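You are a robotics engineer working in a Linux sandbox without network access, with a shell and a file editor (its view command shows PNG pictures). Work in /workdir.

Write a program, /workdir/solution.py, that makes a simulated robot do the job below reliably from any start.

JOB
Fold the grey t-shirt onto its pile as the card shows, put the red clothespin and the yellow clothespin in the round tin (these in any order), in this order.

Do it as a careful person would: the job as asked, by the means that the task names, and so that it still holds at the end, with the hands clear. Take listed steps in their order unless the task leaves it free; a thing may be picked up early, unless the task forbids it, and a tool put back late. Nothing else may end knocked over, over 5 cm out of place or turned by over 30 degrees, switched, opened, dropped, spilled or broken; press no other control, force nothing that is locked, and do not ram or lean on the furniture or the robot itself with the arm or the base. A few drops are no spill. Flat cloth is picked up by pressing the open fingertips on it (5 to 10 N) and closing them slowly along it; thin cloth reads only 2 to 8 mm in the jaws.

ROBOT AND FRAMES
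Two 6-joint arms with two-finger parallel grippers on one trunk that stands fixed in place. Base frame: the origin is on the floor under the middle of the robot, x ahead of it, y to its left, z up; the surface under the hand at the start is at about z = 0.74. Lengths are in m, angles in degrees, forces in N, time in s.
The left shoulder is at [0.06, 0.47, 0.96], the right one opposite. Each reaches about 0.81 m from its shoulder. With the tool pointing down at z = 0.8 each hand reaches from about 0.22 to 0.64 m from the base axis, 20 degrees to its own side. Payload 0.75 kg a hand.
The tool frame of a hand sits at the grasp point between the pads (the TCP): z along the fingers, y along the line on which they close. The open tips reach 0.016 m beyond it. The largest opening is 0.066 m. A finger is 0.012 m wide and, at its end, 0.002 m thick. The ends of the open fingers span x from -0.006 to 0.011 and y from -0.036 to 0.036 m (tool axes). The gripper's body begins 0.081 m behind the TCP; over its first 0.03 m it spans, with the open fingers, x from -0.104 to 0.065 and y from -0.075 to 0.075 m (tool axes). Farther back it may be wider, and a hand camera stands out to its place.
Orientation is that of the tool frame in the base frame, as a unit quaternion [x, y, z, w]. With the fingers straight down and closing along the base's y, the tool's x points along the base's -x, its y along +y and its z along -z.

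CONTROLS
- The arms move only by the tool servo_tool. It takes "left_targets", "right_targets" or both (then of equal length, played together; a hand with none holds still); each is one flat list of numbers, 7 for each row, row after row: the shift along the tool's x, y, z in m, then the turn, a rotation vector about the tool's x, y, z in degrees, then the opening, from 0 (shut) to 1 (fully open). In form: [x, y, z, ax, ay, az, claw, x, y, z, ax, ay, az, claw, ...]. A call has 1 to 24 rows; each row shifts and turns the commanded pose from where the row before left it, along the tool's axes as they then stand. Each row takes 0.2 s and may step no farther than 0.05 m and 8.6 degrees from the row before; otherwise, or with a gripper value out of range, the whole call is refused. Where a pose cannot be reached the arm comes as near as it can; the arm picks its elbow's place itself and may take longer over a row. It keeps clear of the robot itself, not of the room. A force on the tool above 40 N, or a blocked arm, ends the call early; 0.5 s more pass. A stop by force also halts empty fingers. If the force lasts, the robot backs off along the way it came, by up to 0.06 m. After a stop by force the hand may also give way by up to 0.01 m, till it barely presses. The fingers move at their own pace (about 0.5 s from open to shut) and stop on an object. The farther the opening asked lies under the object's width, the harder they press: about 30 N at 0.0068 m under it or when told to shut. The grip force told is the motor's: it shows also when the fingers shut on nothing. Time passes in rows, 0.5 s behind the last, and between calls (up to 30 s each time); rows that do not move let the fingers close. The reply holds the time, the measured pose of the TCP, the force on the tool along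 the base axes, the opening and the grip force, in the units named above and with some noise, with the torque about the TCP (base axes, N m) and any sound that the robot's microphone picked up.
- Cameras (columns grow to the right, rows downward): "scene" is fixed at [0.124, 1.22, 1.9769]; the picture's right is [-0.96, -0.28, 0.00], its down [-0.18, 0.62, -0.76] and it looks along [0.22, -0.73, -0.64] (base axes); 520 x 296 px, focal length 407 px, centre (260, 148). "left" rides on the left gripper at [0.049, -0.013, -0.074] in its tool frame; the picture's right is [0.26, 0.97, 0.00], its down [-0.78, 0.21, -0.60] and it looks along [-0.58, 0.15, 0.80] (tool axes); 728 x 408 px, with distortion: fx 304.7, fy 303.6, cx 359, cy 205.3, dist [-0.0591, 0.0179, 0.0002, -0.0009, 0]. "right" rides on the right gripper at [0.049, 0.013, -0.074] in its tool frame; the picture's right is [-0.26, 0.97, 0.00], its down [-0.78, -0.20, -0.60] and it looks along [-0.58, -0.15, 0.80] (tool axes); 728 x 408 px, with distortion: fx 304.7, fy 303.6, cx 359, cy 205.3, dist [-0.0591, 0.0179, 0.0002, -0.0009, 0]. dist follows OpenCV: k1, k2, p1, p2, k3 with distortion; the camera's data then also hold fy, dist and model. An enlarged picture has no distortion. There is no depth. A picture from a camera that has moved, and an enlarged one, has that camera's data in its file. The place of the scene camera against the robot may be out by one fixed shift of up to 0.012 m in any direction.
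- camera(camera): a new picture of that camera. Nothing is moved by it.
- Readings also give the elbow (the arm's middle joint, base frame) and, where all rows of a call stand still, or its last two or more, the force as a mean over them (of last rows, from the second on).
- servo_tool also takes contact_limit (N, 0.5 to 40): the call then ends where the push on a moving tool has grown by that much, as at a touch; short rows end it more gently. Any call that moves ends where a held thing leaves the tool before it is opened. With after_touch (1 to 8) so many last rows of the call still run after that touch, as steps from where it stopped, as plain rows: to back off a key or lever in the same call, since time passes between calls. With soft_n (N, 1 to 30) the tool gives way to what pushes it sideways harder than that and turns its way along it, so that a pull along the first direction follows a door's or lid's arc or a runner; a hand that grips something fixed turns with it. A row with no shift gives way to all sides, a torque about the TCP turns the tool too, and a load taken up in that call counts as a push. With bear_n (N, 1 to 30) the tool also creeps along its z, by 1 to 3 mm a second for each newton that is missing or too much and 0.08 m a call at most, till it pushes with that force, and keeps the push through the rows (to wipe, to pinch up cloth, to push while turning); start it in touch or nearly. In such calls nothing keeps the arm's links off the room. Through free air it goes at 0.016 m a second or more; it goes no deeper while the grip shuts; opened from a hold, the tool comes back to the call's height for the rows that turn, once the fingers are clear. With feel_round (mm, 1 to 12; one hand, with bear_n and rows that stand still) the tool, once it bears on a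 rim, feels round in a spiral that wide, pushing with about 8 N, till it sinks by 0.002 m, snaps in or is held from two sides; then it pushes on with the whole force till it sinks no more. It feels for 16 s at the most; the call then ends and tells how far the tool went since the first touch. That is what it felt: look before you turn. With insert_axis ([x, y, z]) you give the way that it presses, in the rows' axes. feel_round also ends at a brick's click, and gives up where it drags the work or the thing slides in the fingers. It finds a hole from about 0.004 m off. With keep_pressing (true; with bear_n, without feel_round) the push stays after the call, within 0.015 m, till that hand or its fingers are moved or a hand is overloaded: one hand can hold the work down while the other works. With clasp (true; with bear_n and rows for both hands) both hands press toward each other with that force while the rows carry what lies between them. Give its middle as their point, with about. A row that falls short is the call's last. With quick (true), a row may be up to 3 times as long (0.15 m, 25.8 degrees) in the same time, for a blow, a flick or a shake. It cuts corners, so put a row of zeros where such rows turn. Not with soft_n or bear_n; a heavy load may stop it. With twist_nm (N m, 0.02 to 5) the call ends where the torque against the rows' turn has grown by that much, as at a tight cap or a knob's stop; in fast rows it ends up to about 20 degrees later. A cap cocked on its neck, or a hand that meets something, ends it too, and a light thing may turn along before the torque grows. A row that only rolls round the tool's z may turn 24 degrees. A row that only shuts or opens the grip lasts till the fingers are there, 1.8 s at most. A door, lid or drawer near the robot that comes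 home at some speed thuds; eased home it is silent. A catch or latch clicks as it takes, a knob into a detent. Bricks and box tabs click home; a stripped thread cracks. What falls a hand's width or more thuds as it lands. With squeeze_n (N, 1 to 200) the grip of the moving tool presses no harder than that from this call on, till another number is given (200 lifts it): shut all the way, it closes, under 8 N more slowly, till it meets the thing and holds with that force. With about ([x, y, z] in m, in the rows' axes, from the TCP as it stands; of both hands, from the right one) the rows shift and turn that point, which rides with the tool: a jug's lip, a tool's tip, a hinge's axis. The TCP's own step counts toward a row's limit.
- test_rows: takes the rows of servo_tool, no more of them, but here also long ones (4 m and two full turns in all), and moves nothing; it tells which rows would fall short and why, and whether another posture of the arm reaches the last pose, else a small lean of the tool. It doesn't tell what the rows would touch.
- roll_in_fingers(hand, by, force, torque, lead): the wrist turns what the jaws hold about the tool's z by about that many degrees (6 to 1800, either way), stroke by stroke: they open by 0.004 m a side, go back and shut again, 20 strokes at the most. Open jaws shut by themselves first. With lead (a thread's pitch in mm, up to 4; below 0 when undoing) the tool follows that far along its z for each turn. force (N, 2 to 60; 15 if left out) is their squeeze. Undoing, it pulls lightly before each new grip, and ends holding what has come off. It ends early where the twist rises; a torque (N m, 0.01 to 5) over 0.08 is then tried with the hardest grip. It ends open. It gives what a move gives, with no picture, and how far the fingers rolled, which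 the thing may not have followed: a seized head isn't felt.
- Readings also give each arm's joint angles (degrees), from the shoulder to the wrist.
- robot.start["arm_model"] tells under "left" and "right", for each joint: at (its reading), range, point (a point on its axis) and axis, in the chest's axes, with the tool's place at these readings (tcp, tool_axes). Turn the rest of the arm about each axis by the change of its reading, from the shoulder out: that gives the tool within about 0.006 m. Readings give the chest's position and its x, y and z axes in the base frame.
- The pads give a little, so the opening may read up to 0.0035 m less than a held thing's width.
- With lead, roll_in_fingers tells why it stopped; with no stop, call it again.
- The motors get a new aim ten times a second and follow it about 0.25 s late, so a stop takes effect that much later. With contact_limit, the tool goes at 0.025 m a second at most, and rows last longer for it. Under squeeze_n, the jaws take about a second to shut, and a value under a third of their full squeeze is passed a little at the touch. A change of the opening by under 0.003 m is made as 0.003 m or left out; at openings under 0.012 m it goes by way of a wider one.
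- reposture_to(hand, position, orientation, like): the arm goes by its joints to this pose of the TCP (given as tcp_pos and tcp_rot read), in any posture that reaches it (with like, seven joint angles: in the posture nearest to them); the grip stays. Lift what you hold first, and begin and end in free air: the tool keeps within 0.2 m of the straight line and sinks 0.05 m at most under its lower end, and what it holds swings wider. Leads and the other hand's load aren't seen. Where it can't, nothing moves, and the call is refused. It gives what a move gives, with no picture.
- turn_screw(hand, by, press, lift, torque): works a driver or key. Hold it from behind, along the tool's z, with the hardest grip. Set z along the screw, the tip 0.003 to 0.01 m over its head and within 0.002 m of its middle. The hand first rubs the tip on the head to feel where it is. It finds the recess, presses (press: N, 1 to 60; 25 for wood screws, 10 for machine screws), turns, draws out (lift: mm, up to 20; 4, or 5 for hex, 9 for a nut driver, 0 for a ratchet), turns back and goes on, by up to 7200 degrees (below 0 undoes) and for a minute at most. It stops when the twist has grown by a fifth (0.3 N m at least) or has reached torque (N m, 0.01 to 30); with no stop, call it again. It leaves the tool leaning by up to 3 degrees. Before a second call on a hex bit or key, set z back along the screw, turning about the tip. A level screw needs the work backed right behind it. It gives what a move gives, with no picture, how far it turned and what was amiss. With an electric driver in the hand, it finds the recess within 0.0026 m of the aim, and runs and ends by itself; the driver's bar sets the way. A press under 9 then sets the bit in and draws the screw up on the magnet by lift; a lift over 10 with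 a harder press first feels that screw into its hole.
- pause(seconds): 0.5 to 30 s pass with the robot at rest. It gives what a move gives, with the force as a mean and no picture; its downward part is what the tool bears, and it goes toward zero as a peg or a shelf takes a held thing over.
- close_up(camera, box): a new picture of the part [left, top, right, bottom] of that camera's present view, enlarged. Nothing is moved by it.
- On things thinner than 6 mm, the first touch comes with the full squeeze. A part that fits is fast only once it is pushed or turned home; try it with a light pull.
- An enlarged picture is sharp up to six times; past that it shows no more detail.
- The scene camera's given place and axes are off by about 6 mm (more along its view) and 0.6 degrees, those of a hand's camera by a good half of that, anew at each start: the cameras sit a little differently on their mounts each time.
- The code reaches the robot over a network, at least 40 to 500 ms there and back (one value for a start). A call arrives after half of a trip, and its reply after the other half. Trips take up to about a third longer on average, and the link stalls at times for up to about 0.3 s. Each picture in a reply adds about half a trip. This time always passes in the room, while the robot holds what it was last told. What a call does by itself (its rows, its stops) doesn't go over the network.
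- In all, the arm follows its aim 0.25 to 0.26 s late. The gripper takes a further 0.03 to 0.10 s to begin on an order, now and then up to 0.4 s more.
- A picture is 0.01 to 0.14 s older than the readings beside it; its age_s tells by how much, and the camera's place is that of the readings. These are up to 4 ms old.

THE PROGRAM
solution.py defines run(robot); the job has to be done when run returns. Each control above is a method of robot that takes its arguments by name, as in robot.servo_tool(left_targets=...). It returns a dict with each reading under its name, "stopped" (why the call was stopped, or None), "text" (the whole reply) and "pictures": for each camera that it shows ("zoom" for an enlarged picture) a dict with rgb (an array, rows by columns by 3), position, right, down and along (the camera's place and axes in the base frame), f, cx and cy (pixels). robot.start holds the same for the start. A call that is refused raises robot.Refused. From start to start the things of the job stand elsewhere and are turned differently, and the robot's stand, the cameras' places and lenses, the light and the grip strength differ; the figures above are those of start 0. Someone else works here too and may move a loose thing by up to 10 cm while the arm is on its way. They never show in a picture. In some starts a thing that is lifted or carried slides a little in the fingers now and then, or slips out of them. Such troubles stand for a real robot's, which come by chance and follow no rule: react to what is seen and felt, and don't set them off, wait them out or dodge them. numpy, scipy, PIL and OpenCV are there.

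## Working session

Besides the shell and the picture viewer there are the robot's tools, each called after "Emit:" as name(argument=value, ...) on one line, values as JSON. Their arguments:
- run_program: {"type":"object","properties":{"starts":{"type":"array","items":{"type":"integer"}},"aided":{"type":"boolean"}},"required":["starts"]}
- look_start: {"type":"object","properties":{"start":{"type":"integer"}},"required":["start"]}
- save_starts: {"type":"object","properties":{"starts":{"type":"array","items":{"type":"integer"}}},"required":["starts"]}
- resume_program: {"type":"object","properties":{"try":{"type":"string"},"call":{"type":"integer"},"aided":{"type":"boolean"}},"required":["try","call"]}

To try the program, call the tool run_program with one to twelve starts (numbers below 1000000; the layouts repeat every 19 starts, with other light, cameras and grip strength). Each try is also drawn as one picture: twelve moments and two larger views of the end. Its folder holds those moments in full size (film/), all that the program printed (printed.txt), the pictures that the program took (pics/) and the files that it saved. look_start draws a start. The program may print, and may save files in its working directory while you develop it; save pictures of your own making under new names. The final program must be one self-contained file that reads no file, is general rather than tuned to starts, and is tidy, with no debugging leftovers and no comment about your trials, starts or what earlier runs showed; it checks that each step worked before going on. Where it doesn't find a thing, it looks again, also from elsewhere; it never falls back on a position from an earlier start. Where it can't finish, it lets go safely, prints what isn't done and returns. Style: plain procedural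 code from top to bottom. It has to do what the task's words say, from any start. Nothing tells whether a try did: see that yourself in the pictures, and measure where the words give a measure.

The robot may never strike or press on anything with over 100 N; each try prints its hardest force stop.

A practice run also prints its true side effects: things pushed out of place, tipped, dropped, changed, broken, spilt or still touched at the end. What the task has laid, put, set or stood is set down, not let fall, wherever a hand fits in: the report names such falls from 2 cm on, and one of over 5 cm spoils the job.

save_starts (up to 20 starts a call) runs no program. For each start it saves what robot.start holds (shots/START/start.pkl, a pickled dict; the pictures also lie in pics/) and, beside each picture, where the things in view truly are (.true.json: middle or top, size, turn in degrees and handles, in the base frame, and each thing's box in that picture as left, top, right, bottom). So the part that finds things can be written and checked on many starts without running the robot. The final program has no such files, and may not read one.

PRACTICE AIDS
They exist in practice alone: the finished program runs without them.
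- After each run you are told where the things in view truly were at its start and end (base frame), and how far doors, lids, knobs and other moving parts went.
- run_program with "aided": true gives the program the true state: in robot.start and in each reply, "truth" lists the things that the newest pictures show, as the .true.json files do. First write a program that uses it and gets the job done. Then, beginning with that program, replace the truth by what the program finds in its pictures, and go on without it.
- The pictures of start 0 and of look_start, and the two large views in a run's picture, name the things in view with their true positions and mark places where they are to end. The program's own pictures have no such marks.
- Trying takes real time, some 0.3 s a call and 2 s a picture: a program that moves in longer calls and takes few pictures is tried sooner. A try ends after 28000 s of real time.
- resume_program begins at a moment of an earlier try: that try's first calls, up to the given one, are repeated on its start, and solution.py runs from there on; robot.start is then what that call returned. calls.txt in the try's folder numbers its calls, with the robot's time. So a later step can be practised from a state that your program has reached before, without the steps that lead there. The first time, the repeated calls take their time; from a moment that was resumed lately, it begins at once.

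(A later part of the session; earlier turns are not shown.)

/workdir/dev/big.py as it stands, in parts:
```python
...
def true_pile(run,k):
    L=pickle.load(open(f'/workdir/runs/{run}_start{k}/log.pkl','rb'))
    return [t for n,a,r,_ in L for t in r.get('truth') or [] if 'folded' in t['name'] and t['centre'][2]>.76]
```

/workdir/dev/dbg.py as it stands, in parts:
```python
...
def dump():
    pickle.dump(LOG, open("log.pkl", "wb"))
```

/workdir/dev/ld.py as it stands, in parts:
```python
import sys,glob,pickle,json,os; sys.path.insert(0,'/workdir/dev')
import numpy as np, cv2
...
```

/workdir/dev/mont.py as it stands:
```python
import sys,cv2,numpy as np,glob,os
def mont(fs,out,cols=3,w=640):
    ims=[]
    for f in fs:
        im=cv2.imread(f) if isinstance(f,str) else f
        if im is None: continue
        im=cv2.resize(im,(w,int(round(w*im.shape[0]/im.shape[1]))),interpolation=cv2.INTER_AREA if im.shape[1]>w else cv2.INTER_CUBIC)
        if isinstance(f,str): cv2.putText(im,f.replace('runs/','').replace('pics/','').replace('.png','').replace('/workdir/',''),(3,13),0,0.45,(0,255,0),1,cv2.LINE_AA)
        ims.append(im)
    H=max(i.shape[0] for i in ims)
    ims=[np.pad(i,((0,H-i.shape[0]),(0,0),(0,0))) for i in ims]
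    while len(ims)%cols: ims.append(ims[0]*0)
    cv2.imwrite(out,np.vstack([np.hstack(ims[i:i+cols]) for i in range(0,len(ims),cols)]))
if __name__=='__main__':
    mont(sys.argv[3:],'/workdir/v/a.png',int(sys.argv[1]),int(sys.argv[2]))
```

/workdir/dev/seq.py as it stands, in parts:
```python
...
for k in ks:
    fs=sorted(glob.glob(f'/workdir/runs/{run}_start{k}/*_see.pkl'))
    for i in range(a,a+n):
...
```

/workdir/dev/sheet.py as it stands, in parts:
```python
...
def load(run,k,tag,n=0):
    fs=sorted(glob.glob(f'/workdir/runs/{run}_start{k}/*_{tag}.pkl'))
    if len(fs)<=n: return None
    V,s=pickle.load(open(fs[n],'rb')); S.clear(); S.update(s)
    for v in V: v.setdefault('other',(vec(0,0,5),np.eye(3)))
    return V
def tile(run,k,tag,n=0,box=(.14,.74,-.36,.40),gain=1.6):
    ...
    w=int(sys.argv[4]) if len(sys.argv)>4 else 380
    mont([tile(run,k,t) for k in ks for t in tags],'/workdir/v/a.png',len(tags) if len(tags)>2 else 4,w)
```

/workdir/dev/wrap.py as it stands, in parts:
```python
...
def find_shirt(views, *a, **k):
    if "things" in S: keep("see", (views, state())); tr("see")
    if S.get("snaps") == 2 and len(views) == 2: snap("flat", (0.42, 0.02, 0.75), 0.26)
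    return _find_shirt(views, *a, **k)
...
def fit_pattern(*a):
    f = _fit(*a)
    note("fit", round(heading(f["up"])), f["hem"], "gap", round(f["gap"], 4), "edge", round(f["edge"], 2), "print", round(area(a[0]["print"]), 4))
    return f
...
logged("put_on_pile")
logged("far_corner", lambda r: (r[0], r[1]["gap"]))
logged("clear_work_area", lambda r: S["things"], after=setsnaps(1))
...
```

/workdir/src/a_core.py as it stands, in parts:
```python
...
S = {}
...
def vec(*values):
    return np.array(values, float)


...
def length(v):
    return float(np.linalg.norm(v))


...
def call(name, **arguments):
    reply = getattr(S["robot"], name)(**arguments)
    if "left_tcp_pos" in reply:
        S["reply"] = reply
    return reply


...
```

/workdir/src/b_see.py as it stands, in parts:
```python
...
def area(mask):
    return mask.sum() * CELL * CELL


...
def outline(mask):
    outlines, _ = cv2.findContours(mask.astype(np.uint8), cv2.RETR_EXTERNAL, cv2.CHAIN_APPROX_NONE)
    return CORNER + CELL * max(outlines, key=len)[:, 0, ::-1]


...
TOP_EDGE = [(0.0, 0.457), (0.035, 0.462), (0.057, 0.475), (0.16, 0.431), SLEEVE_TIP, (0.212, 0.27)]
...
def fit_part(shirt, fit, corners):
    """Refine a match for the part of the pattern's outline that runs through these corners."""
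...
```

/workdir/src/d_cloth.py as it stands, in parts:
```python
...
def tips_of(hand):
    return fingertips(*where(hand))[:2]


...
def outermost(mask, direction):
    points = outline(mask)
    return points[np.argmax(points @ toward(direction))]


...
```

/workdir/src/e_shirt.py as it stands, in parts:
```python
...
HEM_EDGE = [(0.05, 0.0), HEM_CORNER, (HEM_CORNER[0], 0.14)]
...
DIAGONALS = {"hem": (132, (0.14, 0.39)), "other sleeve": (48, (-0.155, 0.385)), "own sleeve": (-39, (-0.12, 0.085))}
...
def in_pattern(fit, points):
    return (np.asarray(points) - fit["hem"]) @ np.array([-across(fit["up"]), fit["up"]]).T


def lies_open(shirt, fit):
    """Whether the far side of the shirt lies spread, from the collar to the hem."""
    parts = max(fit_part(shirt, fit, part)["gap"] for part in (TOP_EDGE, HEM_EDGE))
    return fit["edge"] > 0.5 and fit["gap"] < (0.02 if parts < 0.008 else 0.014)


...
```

```bash
cd /workdir; cat dev/ld.py; cat > /tmp/dg.py <<'E'
import sys,re; sys.path.insert(0,'/workdir/dev')
from sheet import *
import pickle
rows=[]
for f in sorted(glob.glob('/workdir/runs/01[4-9]_start*/notes.txt')):
    run,k=f.split('/')[-2].split('_start')
    if run in('015','017'): continue
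    L=open(f).read().split('\n'); fs=sorted(glob.glob(f'/workdir/runs/{run}_start{k}/*_see.pkl')); nums=[int(os.path.basename(x)[:3]) for x in fs]
    log=None
    for i,l in enumerate(L):
        m=re.search(r"^#(\d+).*< far_corner \((None|'[a-z ]+')",l)
        if not m: continue
        n=max(j for j,x in enumerate(nums) if x<=int(m[1]))
        V=load(run,k,'see',n); sh=find_shirt(V)
        log=log or pickle.load(open(f'/workdir/runs/{run}_start{k}/log.pkl','rb'))
        S['reply']=next(e[2] for e in log[nums[n]-1::-1] if 'left_tcp_pos' in e[2])
        tip=outermost(sh['mask'],0); gaps={}
        for corner,(collar,held) in DIAGONALS.items():
            fit=fit_pattern(sh,range(collar-12,collar+13,3),tip[0]-.15)
            gaps[corner]=fit['gap']+.05*length(in_pattern(fit,tips_of('left'))-held)
        nxt=next((x for x in L[i+1:] if ' fit ' in x or 'far_corner' in x),'')
        res=re.search(r'gap ([\d.]+) edge ([\d.]+)',nxt)
        im=tile(run,k,'see',n,box=(.22,.7,-.3,.34))
        cv2.putText(im,f"{run} #{nums[n]} "+' '.join('%.0f'%(1000*g) for g in gaps.values()),(3,42),0,0.6,(0,0,255),2)
        cv2.putText(im,f"{m[2]} -> {res and res[1]}",(3,62),0,0.55,(0,0,200),2)
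        rows.append((run,k,n,m[2],gaps,tip,im,res and float(res[1]),area(sh['print'])))
pickle.dump(rows,open('/tmp/dg.pkl','wb'))
sel=[r[6] for r in rows if min(r[4].values())>0.0075 or sorted(r[4].values())[1]<min(r[4].values())+0.003]
print(len(rows),len(sel))
mont(sel,'/workdir/v/a.png',7,230)
E
time python /tmp/dg.py
```

```text
import sys,glob,pickle,json,os; sys.path.insert(0,'/workdir/dev')
import numpy as np, cv2
from mont import mont
np.set_printoptions(precision=3,suppress=True,linewidth=200)
for f in sorted(glob.glob('/workdir/src/[a-y]_*.py')): exec(compile(open(f).read(),f,'exec'))
def load_survey(k):
    v,e=pickle.load(open(glob.glob(f'/workdir/runs/00[56]_start{k}/027_survey.pkl')[0],'rb')); S.clear(); S['errors']=e; [x.setdefault('other',(vec(0,0,5),np.eye(3))) for x in v]; return v
def truth(k): return json.load(open(f'/workdir/shots/{k%19}/pics/000_scene.true.json'))['things']
def th(k,name): return next((t for t in truth(k) if t['name']==name),None)
def show(im,label='',box=None):
    im=np.asarray(im)
    if im.ndim==2: im=np.dstack([im*(255 if im.dtype==bool else 1)]*3)
    im=np.clip(im,0,255).astype(np.uint8)
    if box: (c0,r0),(c1,r1)=cell_of(np.array(box).reshape(2,2).T); im=im[max(r0,0):r1,max(c0,0):c1]
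    im=im[::-1,::-1,::-1].copy(); cv2.putText(im,str(label),(3,16),0,0.55,(0,255,0),1,cv2.LINE_AA); return im
def draw(im,pts,col,closed=True): cv2.polylines(im,[cell_of(np.array(pts))],closed,col,1)
def dot(im,p,col,r=3): cv2.circle(im,tuple(int(v) for v in cell_of(np.array(p))),r,col,-1)
97 46
real	0m32.523s
user	0m30.263s
sys	0m1.633s
```

View /workdir/v/a.png

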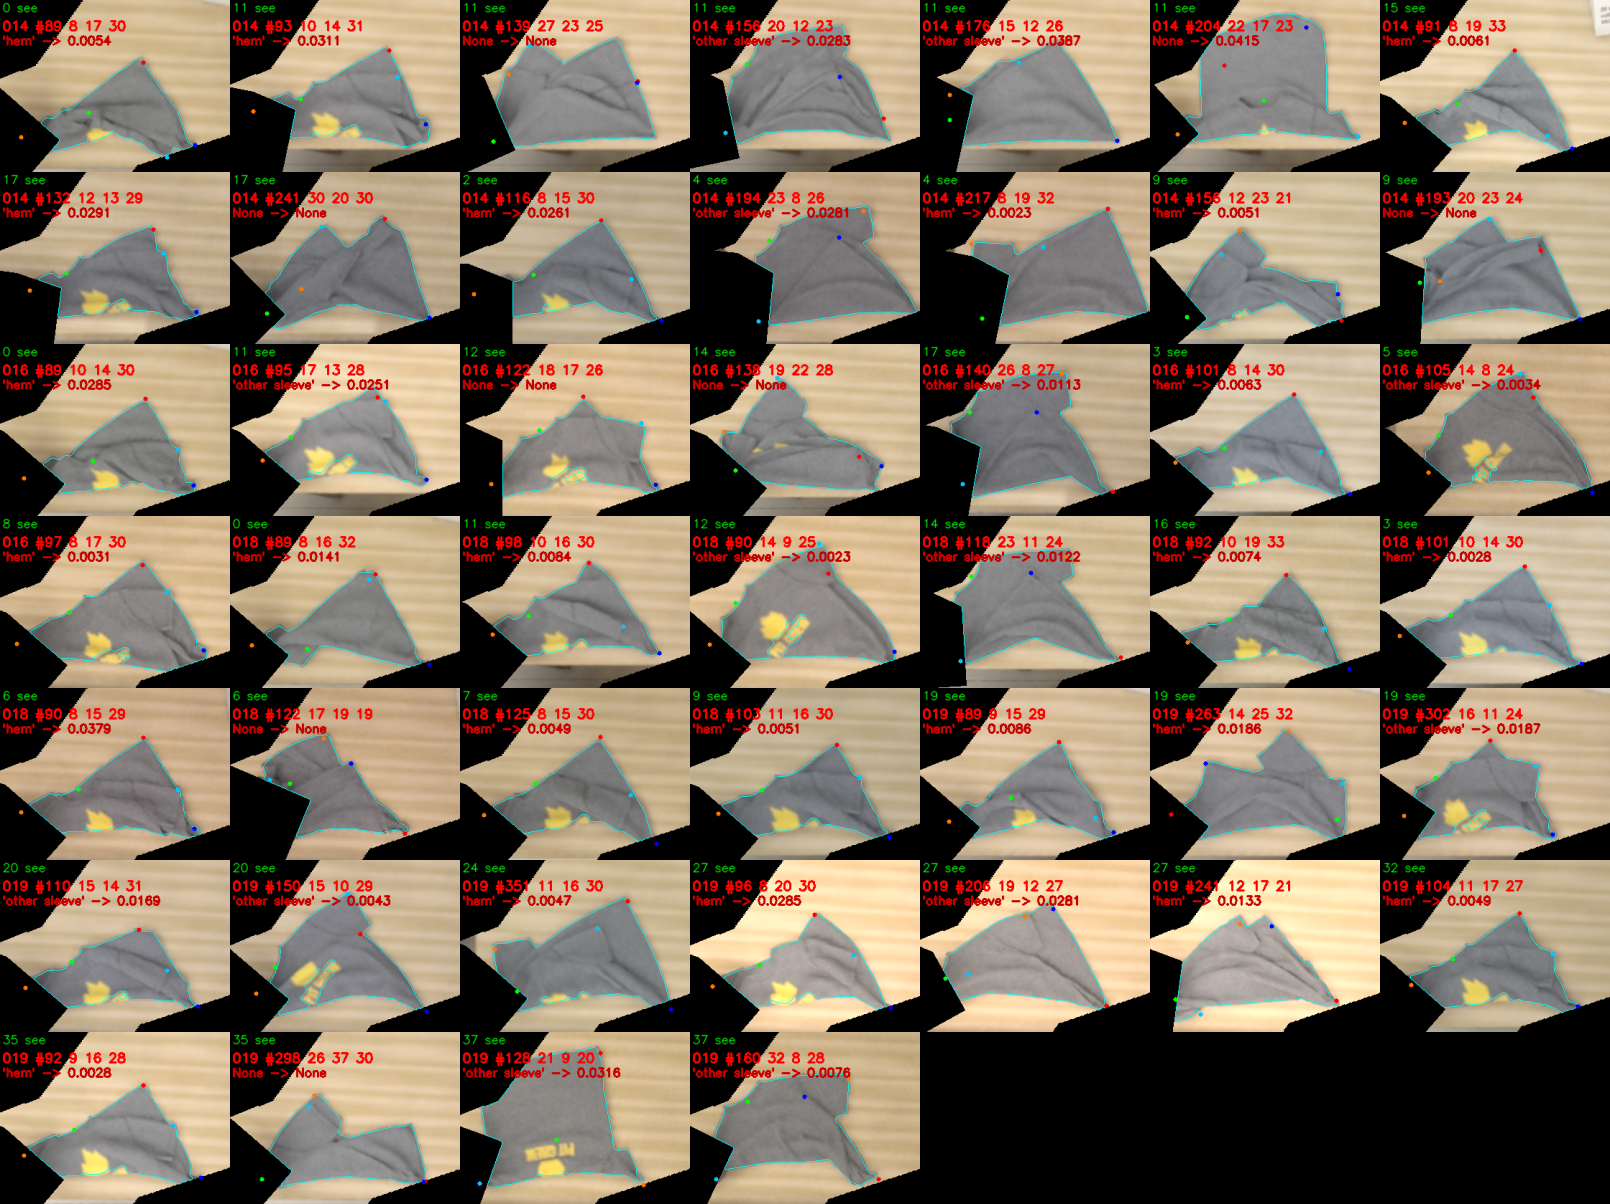

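```bash
cd /workdir; cat > /tmp/dg2.py <<'E'
import sys,re; sys.path.insert(0,'/workdir/dev')
from sheet import *
rows=pickle.load(open('/tmp/dg.pkl','rb')); out=[]
for run,k,n,lab,gaps,tip,im,res,pr in rows:
    load(run,k,'see',n); t=[t for t in S.get('truth',[]) if t['name']=='grey t-shirt']
    if not t or 'own_corners' not in t[0]: continue
    d=[length(vec(*p[:2])-tip) for p in t[0]['own_corners']]
    out.append((tip[0]-S['spot'][0],'HEM' if np.argmin(d)<2 else 'slv',run,k,n,lab,[round(1000*g) for g in gaps.values()],res,round(pr,4)))
for o in sorted(out): print('%.3f'%o[0],*o[1:])
E
python /tmp/dg2.py | awk 'NR%1==0' | cut -c1-90
```

```text
0.221 HEM 019 20 4 'other sleeve' [15, 14, 31] 0.0169 0.0025
0.237 slv 019 35 12 None [26, 37, 30] None 0.0
0.241 slv 016 12 4 'other sleeve' [23, 6, 29] 0.0272 0.003
0.249 HEM 014 0 4 'hem' [8, 17, 30] 0.0054 0.0009
0.249 HEM 018 16 4 'hem' [10, 19, 33] 0.0074 0.0024
0.253 HEM 016 0 4 'hem' [10, 14, 30] 0.0285 0.0021
0.255 HEM 018 9 4 'hem' [11, 16, 30] 0.0051 0.003
0.255 HEM 019 27 20 'hem' [12, 17, 21] 0.0133 0.0
0.255 slv 014 9 11 'hem' [12, 23, 21] 0.0051 0.0
0.257 HEM 014 11 4 'hem' [10, 14, 31] 0.0311 0.0025
0.257 HEM 016 12 7 None [18, 17, 26] None 0.0021
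0.257 HEM 018 0 4 'hem' [8, 16, 32] 0.0141 0.0
0.259 HEM 014 12 4 'other sleeve' [20, 7, 28] 0.0263 0.0025
0.259 HEM 019 19 4 'hem' [9, 15, 29] 0.0086 0.0016
0.261 HEM 018 11 4 'hem' [10, 16, 30] 0.0084 0.0021
0.261 HEM 018 14 4 'hem' [7, 17, 31] 0.0199 0.0
0.261 HEM 014 17 4 'hem' [12, 13, 29] 0.0291 0.003
0.261 HEM 019 27 4 'hem' [8, 20, 30] 0.0285 0.0023
0.261 HEM 019 32 4 'hem' [11, 17, 27] 0.0049 0.0032
0.263 HEM 016 10 4 'hem' [6, 17, 30] 0.0244 0.0019
0.263 HEM 019 19 18 'other sleeve' [16, 11, 24] 0.0187 0.0033
0.265 HEM 014 7 4 'hem' [7, 16, 29] 0.0033 0.0022
0.265 HEM 018 4 4 'hem' [5, 20, 29] 0.0079 0.0011
0.265 HEM 018 7 4 'hem' [8, 15, 30] 0.0049 0.0026
0.265 HEM 019 35 4 'hem' [9, 16, 28] 0.0028 0.0029
0.267 HEM 019 25 4 'hem' [6, 16, 30] 0.0045 0.002
0.267 HEM 019 28 4 'hem' [5, 17, 30] 0.0055 0.0025
0.269 HEM 016 11 4 'other sleeve' [17, 13, 28] 0.0251 0.0025
0.269 HEM 014 15 4 'hem' [8, 19, 33] 0.0061 0.0016
0.269 HEM 018 10 4 'hem' [4, 21, 29] 0.0103 0.0023
0.269 HEM 018 3 4 'hem' [10, 14, 30] 0.0028 0.0026
0.269 HEM 018 6 4 'hem' [8, 15, 29] 0.0379 0.0022
0.271 slv 016 11 7 'other sleeve' [17, 6, 25] 0.0111 0.0002
0.271 HEM 016 14 4 'hem' [7, 16, 28] 0.0328 0.0028
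0.271 HEM 014 6 4 'hem' [7, 15, 31] 0.0045 0.0013
0.271 HEM 016 1 4 'hem' [4, 20, 29] 0.006 0.0021
0.271 HEM 016 3 4 'hem' [8, 14, 30] 0.0063 0.0014
0.271 HEM 016 4 4 'hem' [5, 18, 29] 0.0354 0.0018
0.273 HEM 014 1 4 'hem' [6, 17, 30] 0.0313 0.0018
0.275 HEM 014 11 15 'other sleeve' [15, 12, 26] 0.0387 0.0
0.275 HEM 014 2 4 'hem' [8, 15, 30] 0.0261 0.0014
0.275 HEM 014 4 4 'hem' [4, 18, 28] 0.0308 0.0035
0.275 HEM 018 17 4 'hem' [6, 16, 29] 0.0042 0.0022
0.275 HEM 019 21 4 'hem' [5, 18, 30] 0.0052 0.002
0.279 slv 014 12 7 'other sleeve' [22, 6, 27] 0.0272 0.0034
0.281 HEM 014 11 10 None [27, 23, 25] None 0.0
0.281 HEM 014 3 4 'hem' [7, 16, 30] 0.0223 0.0018
0.281 HEM 019 37 4 'hem' [6, 19, 26] 0.0285 0.0019
0.283 HEM 016 17 4 'hem' [5, 17, 28] 0.0326 0.0021
0.283 HEM 016 2 4 'hem' [3, 21, 28] 0.006 0.002
0.283 slv 018 6 8 None [17, 19, 19] None 0.0
0.285 HEM 019 33 4 'hem' [4, 18, 30] 0.0046 0.0029
0.285 slv 014 9 15 None [20, 23, 24] None 0.0
0.287 HEM 014 17 16 None [30, 20, 30] None 0.0
0.287 HEM 016 8 4 'hem' [8, 17, 30] 0.0031 0.0026
0.287 HEM 019 24 5 'hem' [5, 28, 17] 0.022 0.003
0.287 HEM 019 34 4 'hem' [4, 20, 27] 0.0068 0.0023
0.287 slv 016 12 9 'own sleeve' [13, 23, 6] None 0.0
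0.289 HEM 014 9 4 'hem' [5, 21, 29] 0.004 0.0027
0.295 HEM 019 27 16 'other sleeve' [19, 12, 27] 0.0281 0.0
0.295 slv 019 19 12 'hem' [14, 25, 32] 0.0186 0.0
0.295 slv 019 37 11 'other sleeve' [32, 8, 28] 0.0076 0.0
0.301 slv 016 14 10 None [19, 22, 28] None 0.0
0.303 slv 018 0 16 'other sleeve' [17, 7, 24] 0.021 0.0
0.307 HEM 019 24 17 'hem' [11, 16, 30] 0.0047 0.0004
0.309 slv 018 14 7 'other sleeve' [23, 11, 24] 0.0122 0.0
0.309 HEM 014 4 16 'hem' [8, 19, 32] 0.0023 0.0
0.313 slv 016 10 7 'other sleeve' [24, 5, 27] 0.0109 0.0
0.313 slv 019 24 8 'other sleeve' [26, 5, 28] 0.0032 0.0
0.315 slv 014 1 7 'other sleeve' [25, 6, 27] 0.0051 0.0
0.317 slv 014 4 13 'other sleeve' [23, 8, 26] 0.0281 0.0
0.319 slv 014 11 12 'other sleeve' [20, 12, 23] 0.0283 0.0
0.321 slv 016 0 7 'other sleeve' [25, 7, 28] 0.0155 0.0
0.321 slv 019 20 9 'other sleeve' [15, 10, 29] 0.0043 0.0024
0.323 slv 018 0 13 'other sleeve' [23, 3, 27] 0.0235 0.001
0.323 slv 019 35 15 'other sleeve' [24, 6, 22] 0.003 0.0046
0.325 slv 014 2 7 'other sleeve' [26, 7, 28] 0.0048 0.0
0.325 slv 014 4 7 'other sleeve' [20, 4, 32] 0.01 0.0017
0.325 slv 018 0 10 'other sleeve' [23, 3, 28] 0.0255 0.0009
0.327 slv 014 3 7 'other sleeve' [24, 4, 27] 0.0122 0.0
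0.327 slv 014 9 17 'other sleeve' [28, 5, 28] 0.0246 0.0
0.327 slv 019 27 12 'other sleeve' [26, 6, 25] 0.0212 0.0004
0.329 slv 018 0 7 'other sleeve' [24, 5, 30] 0.0243 0.0012
0.329 slv 018 12 4 'other sleeve' [14, 9, 25] 0.0023 0.0038
0.331 slv 014 9 8 'other sleeve' [24, 5, 28] 0.0325 0.0006
0.331 slv 016 5 4 'other sleeve' [14, 8, 24] 0.0034 0.004
0.335 slv 014 12 10 'other sleeve' [25, 5, 28] 0.0072 0.0046
0.335 slv 014 17 7 'other sleeve' [26, 6, 28] 0.0216 0.0
0.335 slv 014 17 10 'other sleeve' [25, 5, 28] 0.0046 0.0
0.335 slv 019 19 15 'own sleeve' [17, 25, 5] None 0.0039
0.335 slv 019 27 7 'other sleeve' [19, 6, 20] 0.0084 0.0
0.337 slv 014 11 7 'other sleeve' [22, 6, 26] 0.0303 0.0
0.337 slv 016 17 7 'other sleeve' [26, 8, 27] 0.0113 0.0
0.343 slv 016 4 7 'other sleeve' [23, 5, 29] 0.0039 0.0048
0.345 slv 018 6 10 'other sleeve' [23, 7, 27] 0.0027 0.004
0.351 HEM 014 11 18 None [22, 17, 23] 0.0415 0.0
0.371 HEM 019 37 7 'other sleeve' [21, 9, 20] 0.0316 0.0042
```

```bash
cd /workdir; cat > /tmp/nx.py <<'E'
import sys,re; sys.path.insert(0,'/workdir/dev')
from sheet import *
ims=[]
for a in sys.argv[1:]:
    run,k,c=a.split(':'); fs=sorted(glob.glob(f'/workdir/runs/{run}_start{k}/*_see.pkl')); nums=[int(os.path.basename(x)[:3]) for x in fs]
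    n=min(j for j,x in enumerate(nums) if x>=int(c))
    for j in (n,n+1):
        V=load(run,k,'see',j)
        im=tile(run,k,'see',j,box=(.2,.75,-.32,.36))
        if V:
            sh=find_shirt(V); fit=fit_pattern(sh,range(70,115,2),S['spot'][0]+.08)
            cv2.putText(im,f"{run} #{nums[j]} g%.0f e%.2f top%.0f hem%.0f %s"%(1000*fit['gap'],fit['edge'],1000*fit_part(sh,fit,TOP_EDGE)['gap'],1000*fit_part(sh,fit,HEM_EDGE)['gap'],'OPEN' if lies_open(sh,fit) else ''),(3,40),0,0.5,(0,0,255),2)
        ims.append(im)
mont(ims,'/workdir/v/a.png',6,270)
E
python /tmp/nx.py 014:17:166 014:3:136 014:9:221 016:0:120 016:10:138 016:11:129 016:17:147 018:14:124 019:27:133 019:27:181 018:14:97 018:10:115 019:37:137 019:27:102 019:24:116; sed -n '/^def fit_pattern/,/^def [a-z_]*shirt/p' src/b_see.py | head -70; grep -n "TOP_EDGE =\|PATTERN =\|HEM_CORNER =" -A1 src/b_see.py
```

```text
def fit_pattern(shirt, collars, beyond):
    """Match the pattern to the part of the shirt beyond an x, with its collar toward one of the headings.

    Gives the middle of the hem, the way up to the collar, and the mean gap between the outlines.
    """
    valid = shirt["chart"]["seen"] & (GRID[..., 0] > beyond) & (GRID[..., 1] < S["left"] - 0.01)
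    weight = (valid * (2 * shirt["mask"] - 1)).astype(np.float32)[::2, 200::2]
    fits = []
    for collar in collars:
        up = toward(collar)
        corners = on_pattern({"hem": -0.23 * up, "up": up}, PATTERN)[:, ::-1] / (2 * CELL) + 75
        stencil = cv2.fillPoly(np.zeros((151, 151), np.uint8), [np.round(8 * corners).astype(np.int32)], 1, shift=3)
        score = cv2.filter2D(weight, -1, stencil.astype(np.float32), borderType=cv2.BORDER_CONSTANT)
        _, best, _, (column, row) = cv2.minMaxLoc(score)
        fits.append((best, collar, GRID[::2, 200::2][row, column] - 0.23 * up))
    best, collar, hem = max(fits, key=lambda fit: fit[0])
    edge = CELL * max(value_at(valid, outline(shirt["mask"])).sum(), 1)
    return {"hem": hem, "up": toward(collar), "gap": (np.sum(weight > 0) - best) * (2 * CELL) ** 2 / edge, "edge": edge}


def fit_part(shirt, fit, corners):
    """Refine a match for the part of the pattern's outline that runs through these corners."""
    points = np.vstack([np.linspace(a, b, int(length(vec(*b) - a) / 0.005)) for a, b in zip(corners, corners[1:])])
    edge, fit = cKDTree(outline(shirt["mask"])), dict(fit)
    for _ in range(80):
        placed = on_pattern(fit, points)
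        placed = placed[placed[:, 1] <= max(S["left"] - 0.012, np.percentile(placed[:, 1], 20))]
        misses, nearest = edge.query(placed)
        weight = 1 / (0.004 + misses)
        a, b = (np.average(p, 0, weight) for p in (placed, edge.data[nearest]))
        H = (weight[:, None] * (placed - a)).T @ (edge.data[nearest] - b)
        R = spin(2, heading((H[0, 0] + H[1, 1], H[0, 1] - H[1, 0])))[:2, :2]
        fit.update(hem=b + R @ (fit["hem"] - a), up=R @ fit["up"], gap=np.percentile(misses, 90))
    return fit


def survey():
    """Look all round, calibrate arms and cameras, and find everything. Returns what is missing."""
    views = []
    for postures in (SURVEY, SURVEY[-2::-1]):
        views += [view for q in postures for view in views_from(q)]
        calibrate(views[-2 * len(SURVEY):])
        missing = ["pile"]
        if map_table(views):
            found = {name: find_thing(views[4:], name) for name in SIZE}
            S["things"] = {name: place for name, place in found.items() if place is not None}
            heap = find_shirt(views[-4:])
            S["heap"] = heap and heap["mask"]
            missing = [name for name in SIZE if found[name] is None] + ["shirt"] * (heap is None)
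        if not missing:
            break
    return missing
253:SLEEVE_TIP, HEM_CORNER = (0.272, 0.36), (0.173, 0.0)
254:TOP_EDGE = [(0.0, 0.457), (0.035, 0.462), (0.057, 0.475), (0.16, 0.431), SLEEVE_TIP, (0.212, 0.27)]
255-HALF = np.array([*TOP_EDGE, (0.174, 0.282), HEM_CORNER])
256:PATTERN = np.vstack([HALF, HALF[:0:-1] * (-1, 1)])
257-
```

View /workdir/v/a.png

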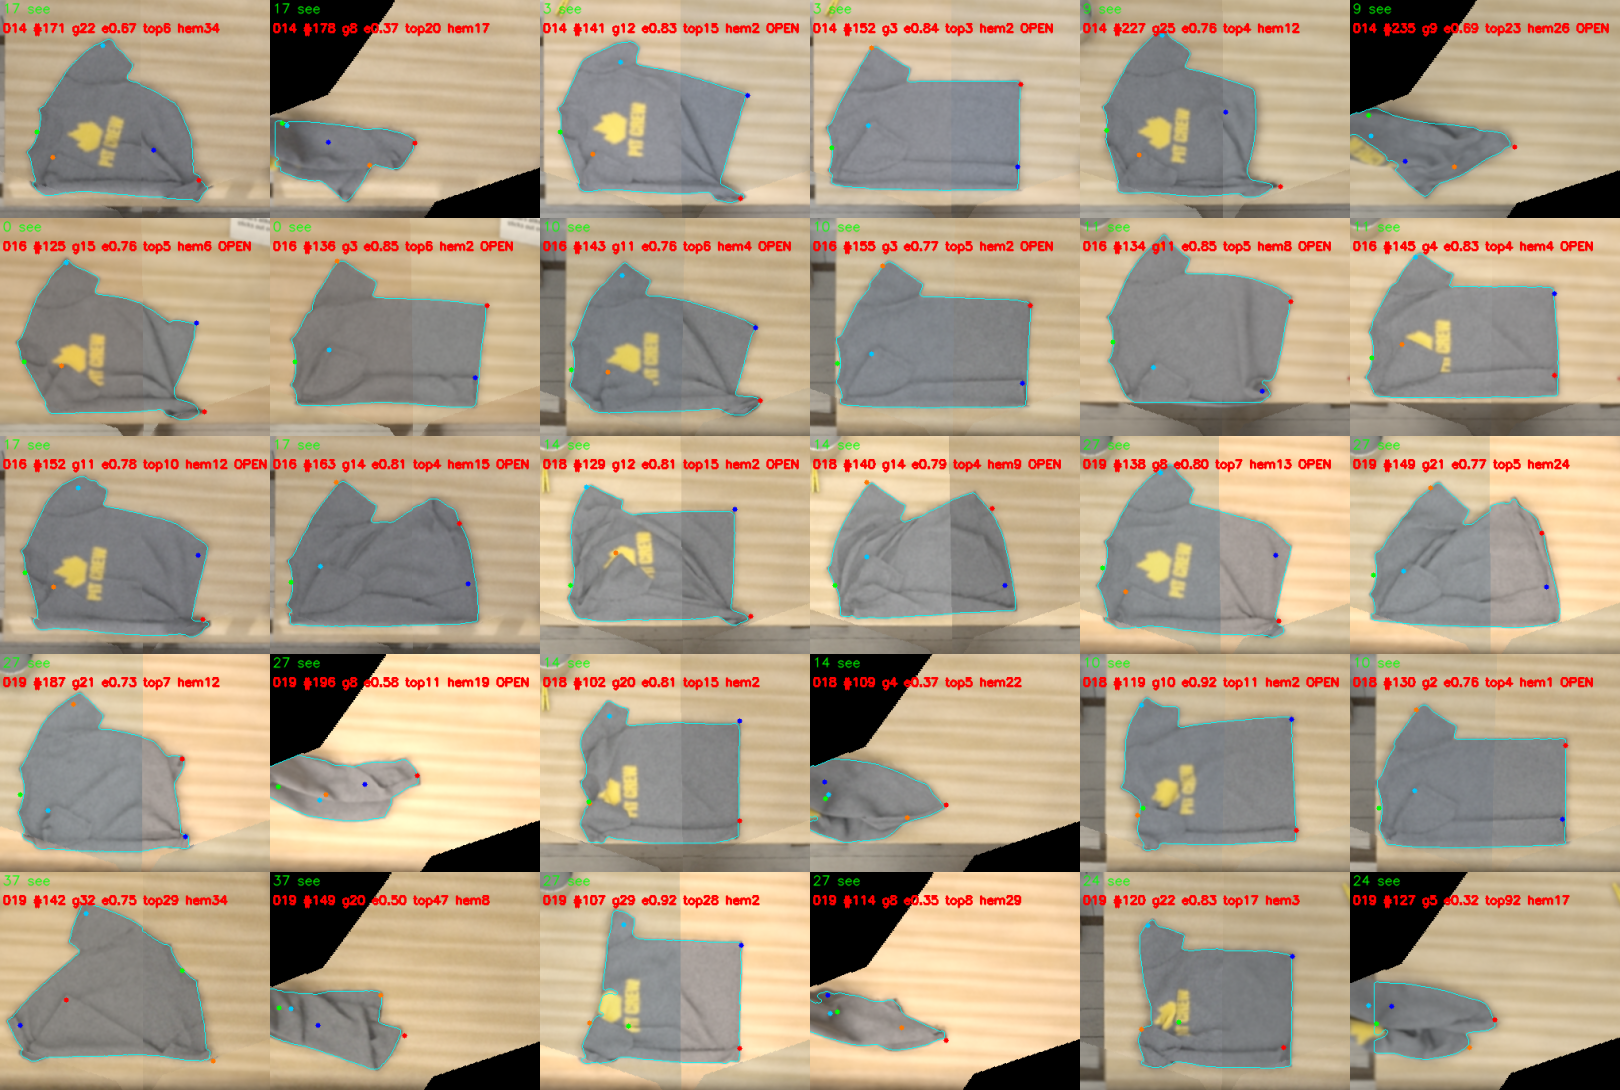

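```bash
cd /workdir; cat > /tmp/to.py <<'E'
import sys,re; sys.path.insert(0,'/workdir/dev')
from sheet import *
out=[]
for f in sorted(glob.glob('/workdir/runs/01[4689]_start*/notes.txt')):
    run,k=f.split('/')[-2].split('_start')
    L=open(f).read().split('\n'); fs=sorted(glob.glob(f'/workdir/runs/{run}_start{k}/*_see.pkl')); nums=[int(os.path.basename(x)[:3]) for x in fs]
    for i,l in enumerate(L):
        m=re.search(r"^#(\d+).*> (turn_over|open_out)",l)
        if not m: continue
        n=max(j for j,x in enumerate(nums) if x<=int(m[1]))
        V=load(run,k,'see',n); sh=find_shirt(V)
        if sh is None: continue
        fit=fit_pattern(sh,range(70,115,2),S['spot'][0]+.08)
        nxt=next((x for x in L[i+1:] if ' fit ' in x),''); res=re.search(r'gap ([\d.]+)',nxt)
        out.append((m[2],run,k,nums[n],'a%.3f dx%.2f'%(area(sh['mask']),np.ptp(outline(sh['mask'])[:,0])),'e%.2f'%fit['edge'],round(1000*fit['gap']),round(1000*fit_part(sh,fit,TOP_EDGE)['gap']),round(1000*fit_part(sh,fit,HEM_EDGE)['gap']),res and res[1] if m[2]=='turn_over' else '',n))
for o in sorted(out,key=lambda o:(o[0],o[-1]==1,o[8])): print(*o[:-1])
E
python /tmp/to.py > /tmp/to.txt; grep turn_over /tmp/to.txt | tail -22; grep -c turn_over /tmp/to.txt; grep open_out /tmp/to.txt | awk '{print}' | cut -c10- | column -c 200
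```

```text
turn_over 016 4 144 a0.136 dx0.33 e0.82 4 5 3 0.0031
turn_over 018 14 154 a0.140 dx0.36 e0.87 6 9 3 0.0049
turn_over 019 20 166 a0.136 dx0.36 e0.89 4 3 3 0.0034
turn_over 019 24 150 a0.140 dx0.39 e0.83 3 5 3 0.0048
turn_over 019 28 103 a0.143 dx0.40 e0.90 5 5 3 0.0029
turn_over 019 35 339 a0.138 dx0.38 e0.83 3 4 3 0.0027
turn_over 014 12 169 a0.150 dx0.39 e0.88 7 10 4 0.0037
turn_over 014 17 198 a0.147 dx0.41 e0.85 5 6 4 0.003
turn_over 016 10 143 a0.126 dx0.38 e0.76 11 6 4 0.0035
turn_over 016 11 145 a0.137 dx0.36 e0.83 4 4 4 0.0031
turn_over 018 16 103 a0.140 dx0.40 e0.92 7 6 4 0.0032
turn_over 019 19 99 a0.135 dx0.40 e0.90 9 7 4 0.0028
turn_over 019 37 175 a0.139 dx0.40 e0.88 8 8 4 0.0023
turn_over 016 1 113 a0.140 dx0.40 e0.86 6 5 5 0.0016
turn_over 016 0 125 a0.120 dx0.40 e0.76 15 5 6 0.003
turn_over 016 17 177 a0.137 dx0.35 e0.85 4 9 6 None
turn_over 016 11 134 a0.141 dx0.42 e0.85 11 5 8 0.004
turn_over 018 14 140 a0.122 dx0.34 e0.79 14 4 9 0.0064
turn_over 014 9 161 a0.065 dx0.28 e0.52 5 4 12 0.0295
turn_over 016 17 152 a0.137 dx0.40 e0.78 11 10 12 0.0137
turn_over 019 27 138 a0.145 dx0.44 e0.80 8 7 13 0.0209
turn_over 016 17 163 a0.135 dx0.37 e0.81 14 4 15 0.0043
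64bash: column: command not found
```

```bash
cd /workdir; grep open_out /tmp/to.txt | cut -c10- | paste - - | expand -t 50
```

```text
014 1 113 a0.112 dx0.36 e0.75 31 13 2             014 11 103 a0.110 dx0.35 e0.84 31 25 2 
014 17 223 a0.093 dx0.21 e0.67 17 37 2            014 2 127 a0.118 dx0.38 e0.84 26 31 2 
014 3 113 a0.117 dx0.38 e0.85 22 24 2             014 4 176 a0.106 dx0.32 e0.54 8 17 2 
016 0 98 a0.114 dx0.36 e0.83 28 20 2              016 10 116 a0.116 dx0.38 e0.86 24 24 2 
016 14 101 a0.111 dx0.37 e0.81 33 22 2            016 17 124 a0.116 dx0.39 e0.84 33 23 2 
016 4 114 a0.113 dx0.37 e0.79 35 16 2             018 14 102 a0.121 dx0.36 e0.81 20 15 2 
019 27 107 a0.114 dx0.39 e0.92 29 28 2            019 37 112 a0.115 dx0.35 e0.84 29 27 2 
014 9 112 a0.138 dx0.36 e0.79 15 3 3              018 0 99 a0.065 dx0.28 e0.44 14 19 3 
019 24 120 a0.116 dx0.37 e0.83 22 17 3            014 4 111 a0.112 dx0.38 e0.81 31 27 4 
019 19 272 a0.076 dx0.32 e0.50 19 17 4            019 35 275 a0.043 dx0.33 e0.62 31 28 4 
019 27 252 a0.063 dx0.32 e0.40 13 21 5            014 17 142 a0.117 dx0.39 e0.81 29 27 6 
019 19 242 a0.047 dx0.33 e0.66 37 55 6            019 24 331 a0.043 dx0.31 e0.63 38 28 8 
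014 11 187 a0.128 dx0.40 e0.90 39 33 11           014 9 227 a0.122 dx0.42 e0.76 25 4 12 
019 27 187 a0.124 dx0.40 e0.73 21 7 12            014 11 160 a0.104 dx0.34 e0.68 28 31 18 
018 6 101 a0.066 dx0.29 e0.86 38 17 18            019 19 315 a0.061 dx0.27 e0.47 19 12 18 
014 9 175 a0.096 dx0.32 e0.64 30 31 19            014 11 208 a0.117 dx0.37 e0.74 41 37 22 
014 4 199 a0.107 dx0.34 e0.68 28 31 22            019 20 127 a0.053 dx0.25 e0.47 17 21 22 
014 12 142 a0.089 dx0.38 e0.59 27 16 23           014 9 136 a0.109 dx0.35 e0.70 32 40 23 
019 27 223 a0.077 dx0.34 e0.54 28 17 23           019 27 149 a0.130 dx0.36 e0.77 21 5 24 
018 0 126 a0.075 dx0.30 e0.50 24 16 25            016 11 107 a0.068 dx0.31 e0.54 25 11 26 
018 0 155 a0.078 dx0.33 e0.51 25 10 26            018 0 182 a0.077 dx0.29 e0.46 23 15 26 
018 0 209 a0.066 dx0.26 e0.43 21 10 26            014 11 123 a0.103 dx0.36 e0.70 30 34 27 
016 12 105 a0.071 dx0.35 e0.51 27 13 28           016 14 114 a0.030 dx0.31 e0.56 38 19 28 
014 12 113 a0.069 dx0.36 e0.51 26 16 33           014 17 171 a0.119 dx0.41 e0.67 22 6 34 
019 37 142 a0.130 dx0.40 e0.75 32 29 34           019 25 70 a0.036 dx0.22 e0.70 32 23 10 
019 33 67 a0.036 dx0.22 e0.71 34 24 10            014 15 67 a0.037 dx0.22 e0.77 35 23 11 
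014 6 76 a0.036 dx0.22 e0.70 31 24 11             019 34 67 a0.037 dx0.21 e0.76 36 24 11 
019 37 76 a0.036 dx0.22 e0.74 49 50 11            018 7 99 a0.036 dx0.24 e0.72 50 63 12 
014 1 79 a0.036 dx0.23 e0.73 50 64 13             014 2 93 a0.036 dx0.24 e0.75 43 38 13 
016 5 81 a0.036 dx0.20 e0.46 14 26 13             016 8 72 a0.036 dx0.23 e0.51 18 24 13 
018 16 66 a0.035 dx0.24 e0.72 43 29 13            019 21 88 a0.036 dx0.24 e0.74 43 39 13 
019 24 81 a0.036 dx0.21 e0.45 14 25 13            019 35 66 a0.035 dx0.23 e0.72 42 28 13 
016 10 83 a0.036 dx0.24 e0.63 17 37 14            016 2 87 a0.036 dx0.24 e0.74 43 39 14 
018 10 86 a0.036 dx0.24 e0.63 18 37 14            019 27 72 a0.036 dx0.23 e0.51 19 25 14 
016 14 67 a0.036 dx0.22 e0.72 34 24 17            018 6 66 a0.036 dx0.22 e0.70 32 24 17 
018 14 67 a0.036 dx0.22 e0.72 34 23 18            014 12 72 a0.034 dx0.23 e0.73 47 63 33 
014 7 99 a0.036 dx0.24 e0.73 50 67 33             016 1 79 a0.036 dx0.23 e0.73 50 25 33 
016 12 66 a0.034 dx0.23 e0.73 47 62 33            018 12 66 a0.034 dx0.23 e0.73 47 60 33 
016 3 75 a0.037 dx0.24 e0.74 49 64 34             014 0 66 a0.033 dx0.24 e0.73 45 67 35 
014 17 109 a0.038 dx0.22 e0.77 49 30 35           016 17 89 a0.038 dx0.22 e0.76 50 64 35 
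018 17 99 a0.038 dx0.22 e0.77 49 65 35            018 4 80 a0.037 dx0.23 e0.74 50 30 35 
014 4 78 a0.037 dx0.23 e0.75 50 26 37             018 0 66 a0.033 dx0.24 e0.73 46 31 37 
018 11 74 a0.038 dx0.22 e0.75 50 54 38            019 19 66 a0.034 dx0.24 e0.73 46 30 38 
014 3 77 a0.037 dx0.24 e0.74 49 24 39             016 11 68 a0.038 dx0.22 e0.75 50 25 39 
018 3 77 a0.037 dx0.24 e0.75 49 27 39             014 11 68 a0.038 dx0.23 e0.75 50 65 40 
016 4 78 a0.037 dx0.23 e0.74 51 28 40             014 9 66 a0.037 dx0.22 e0.76 49 32 42 
016 0 66 a0.033 dx0.23 e0.73 46 29 43             019 28 66 a0.037 dx0.22 e0.76 49 24 43 
019 32 76 a0.036 dx0.23 e0.73 50 65 55            019 20 86 a0.037 dx0.24 e0.73 50 25 56 
018 9 76 a0.037 dx0.22 e0.76 49 24 57             
```

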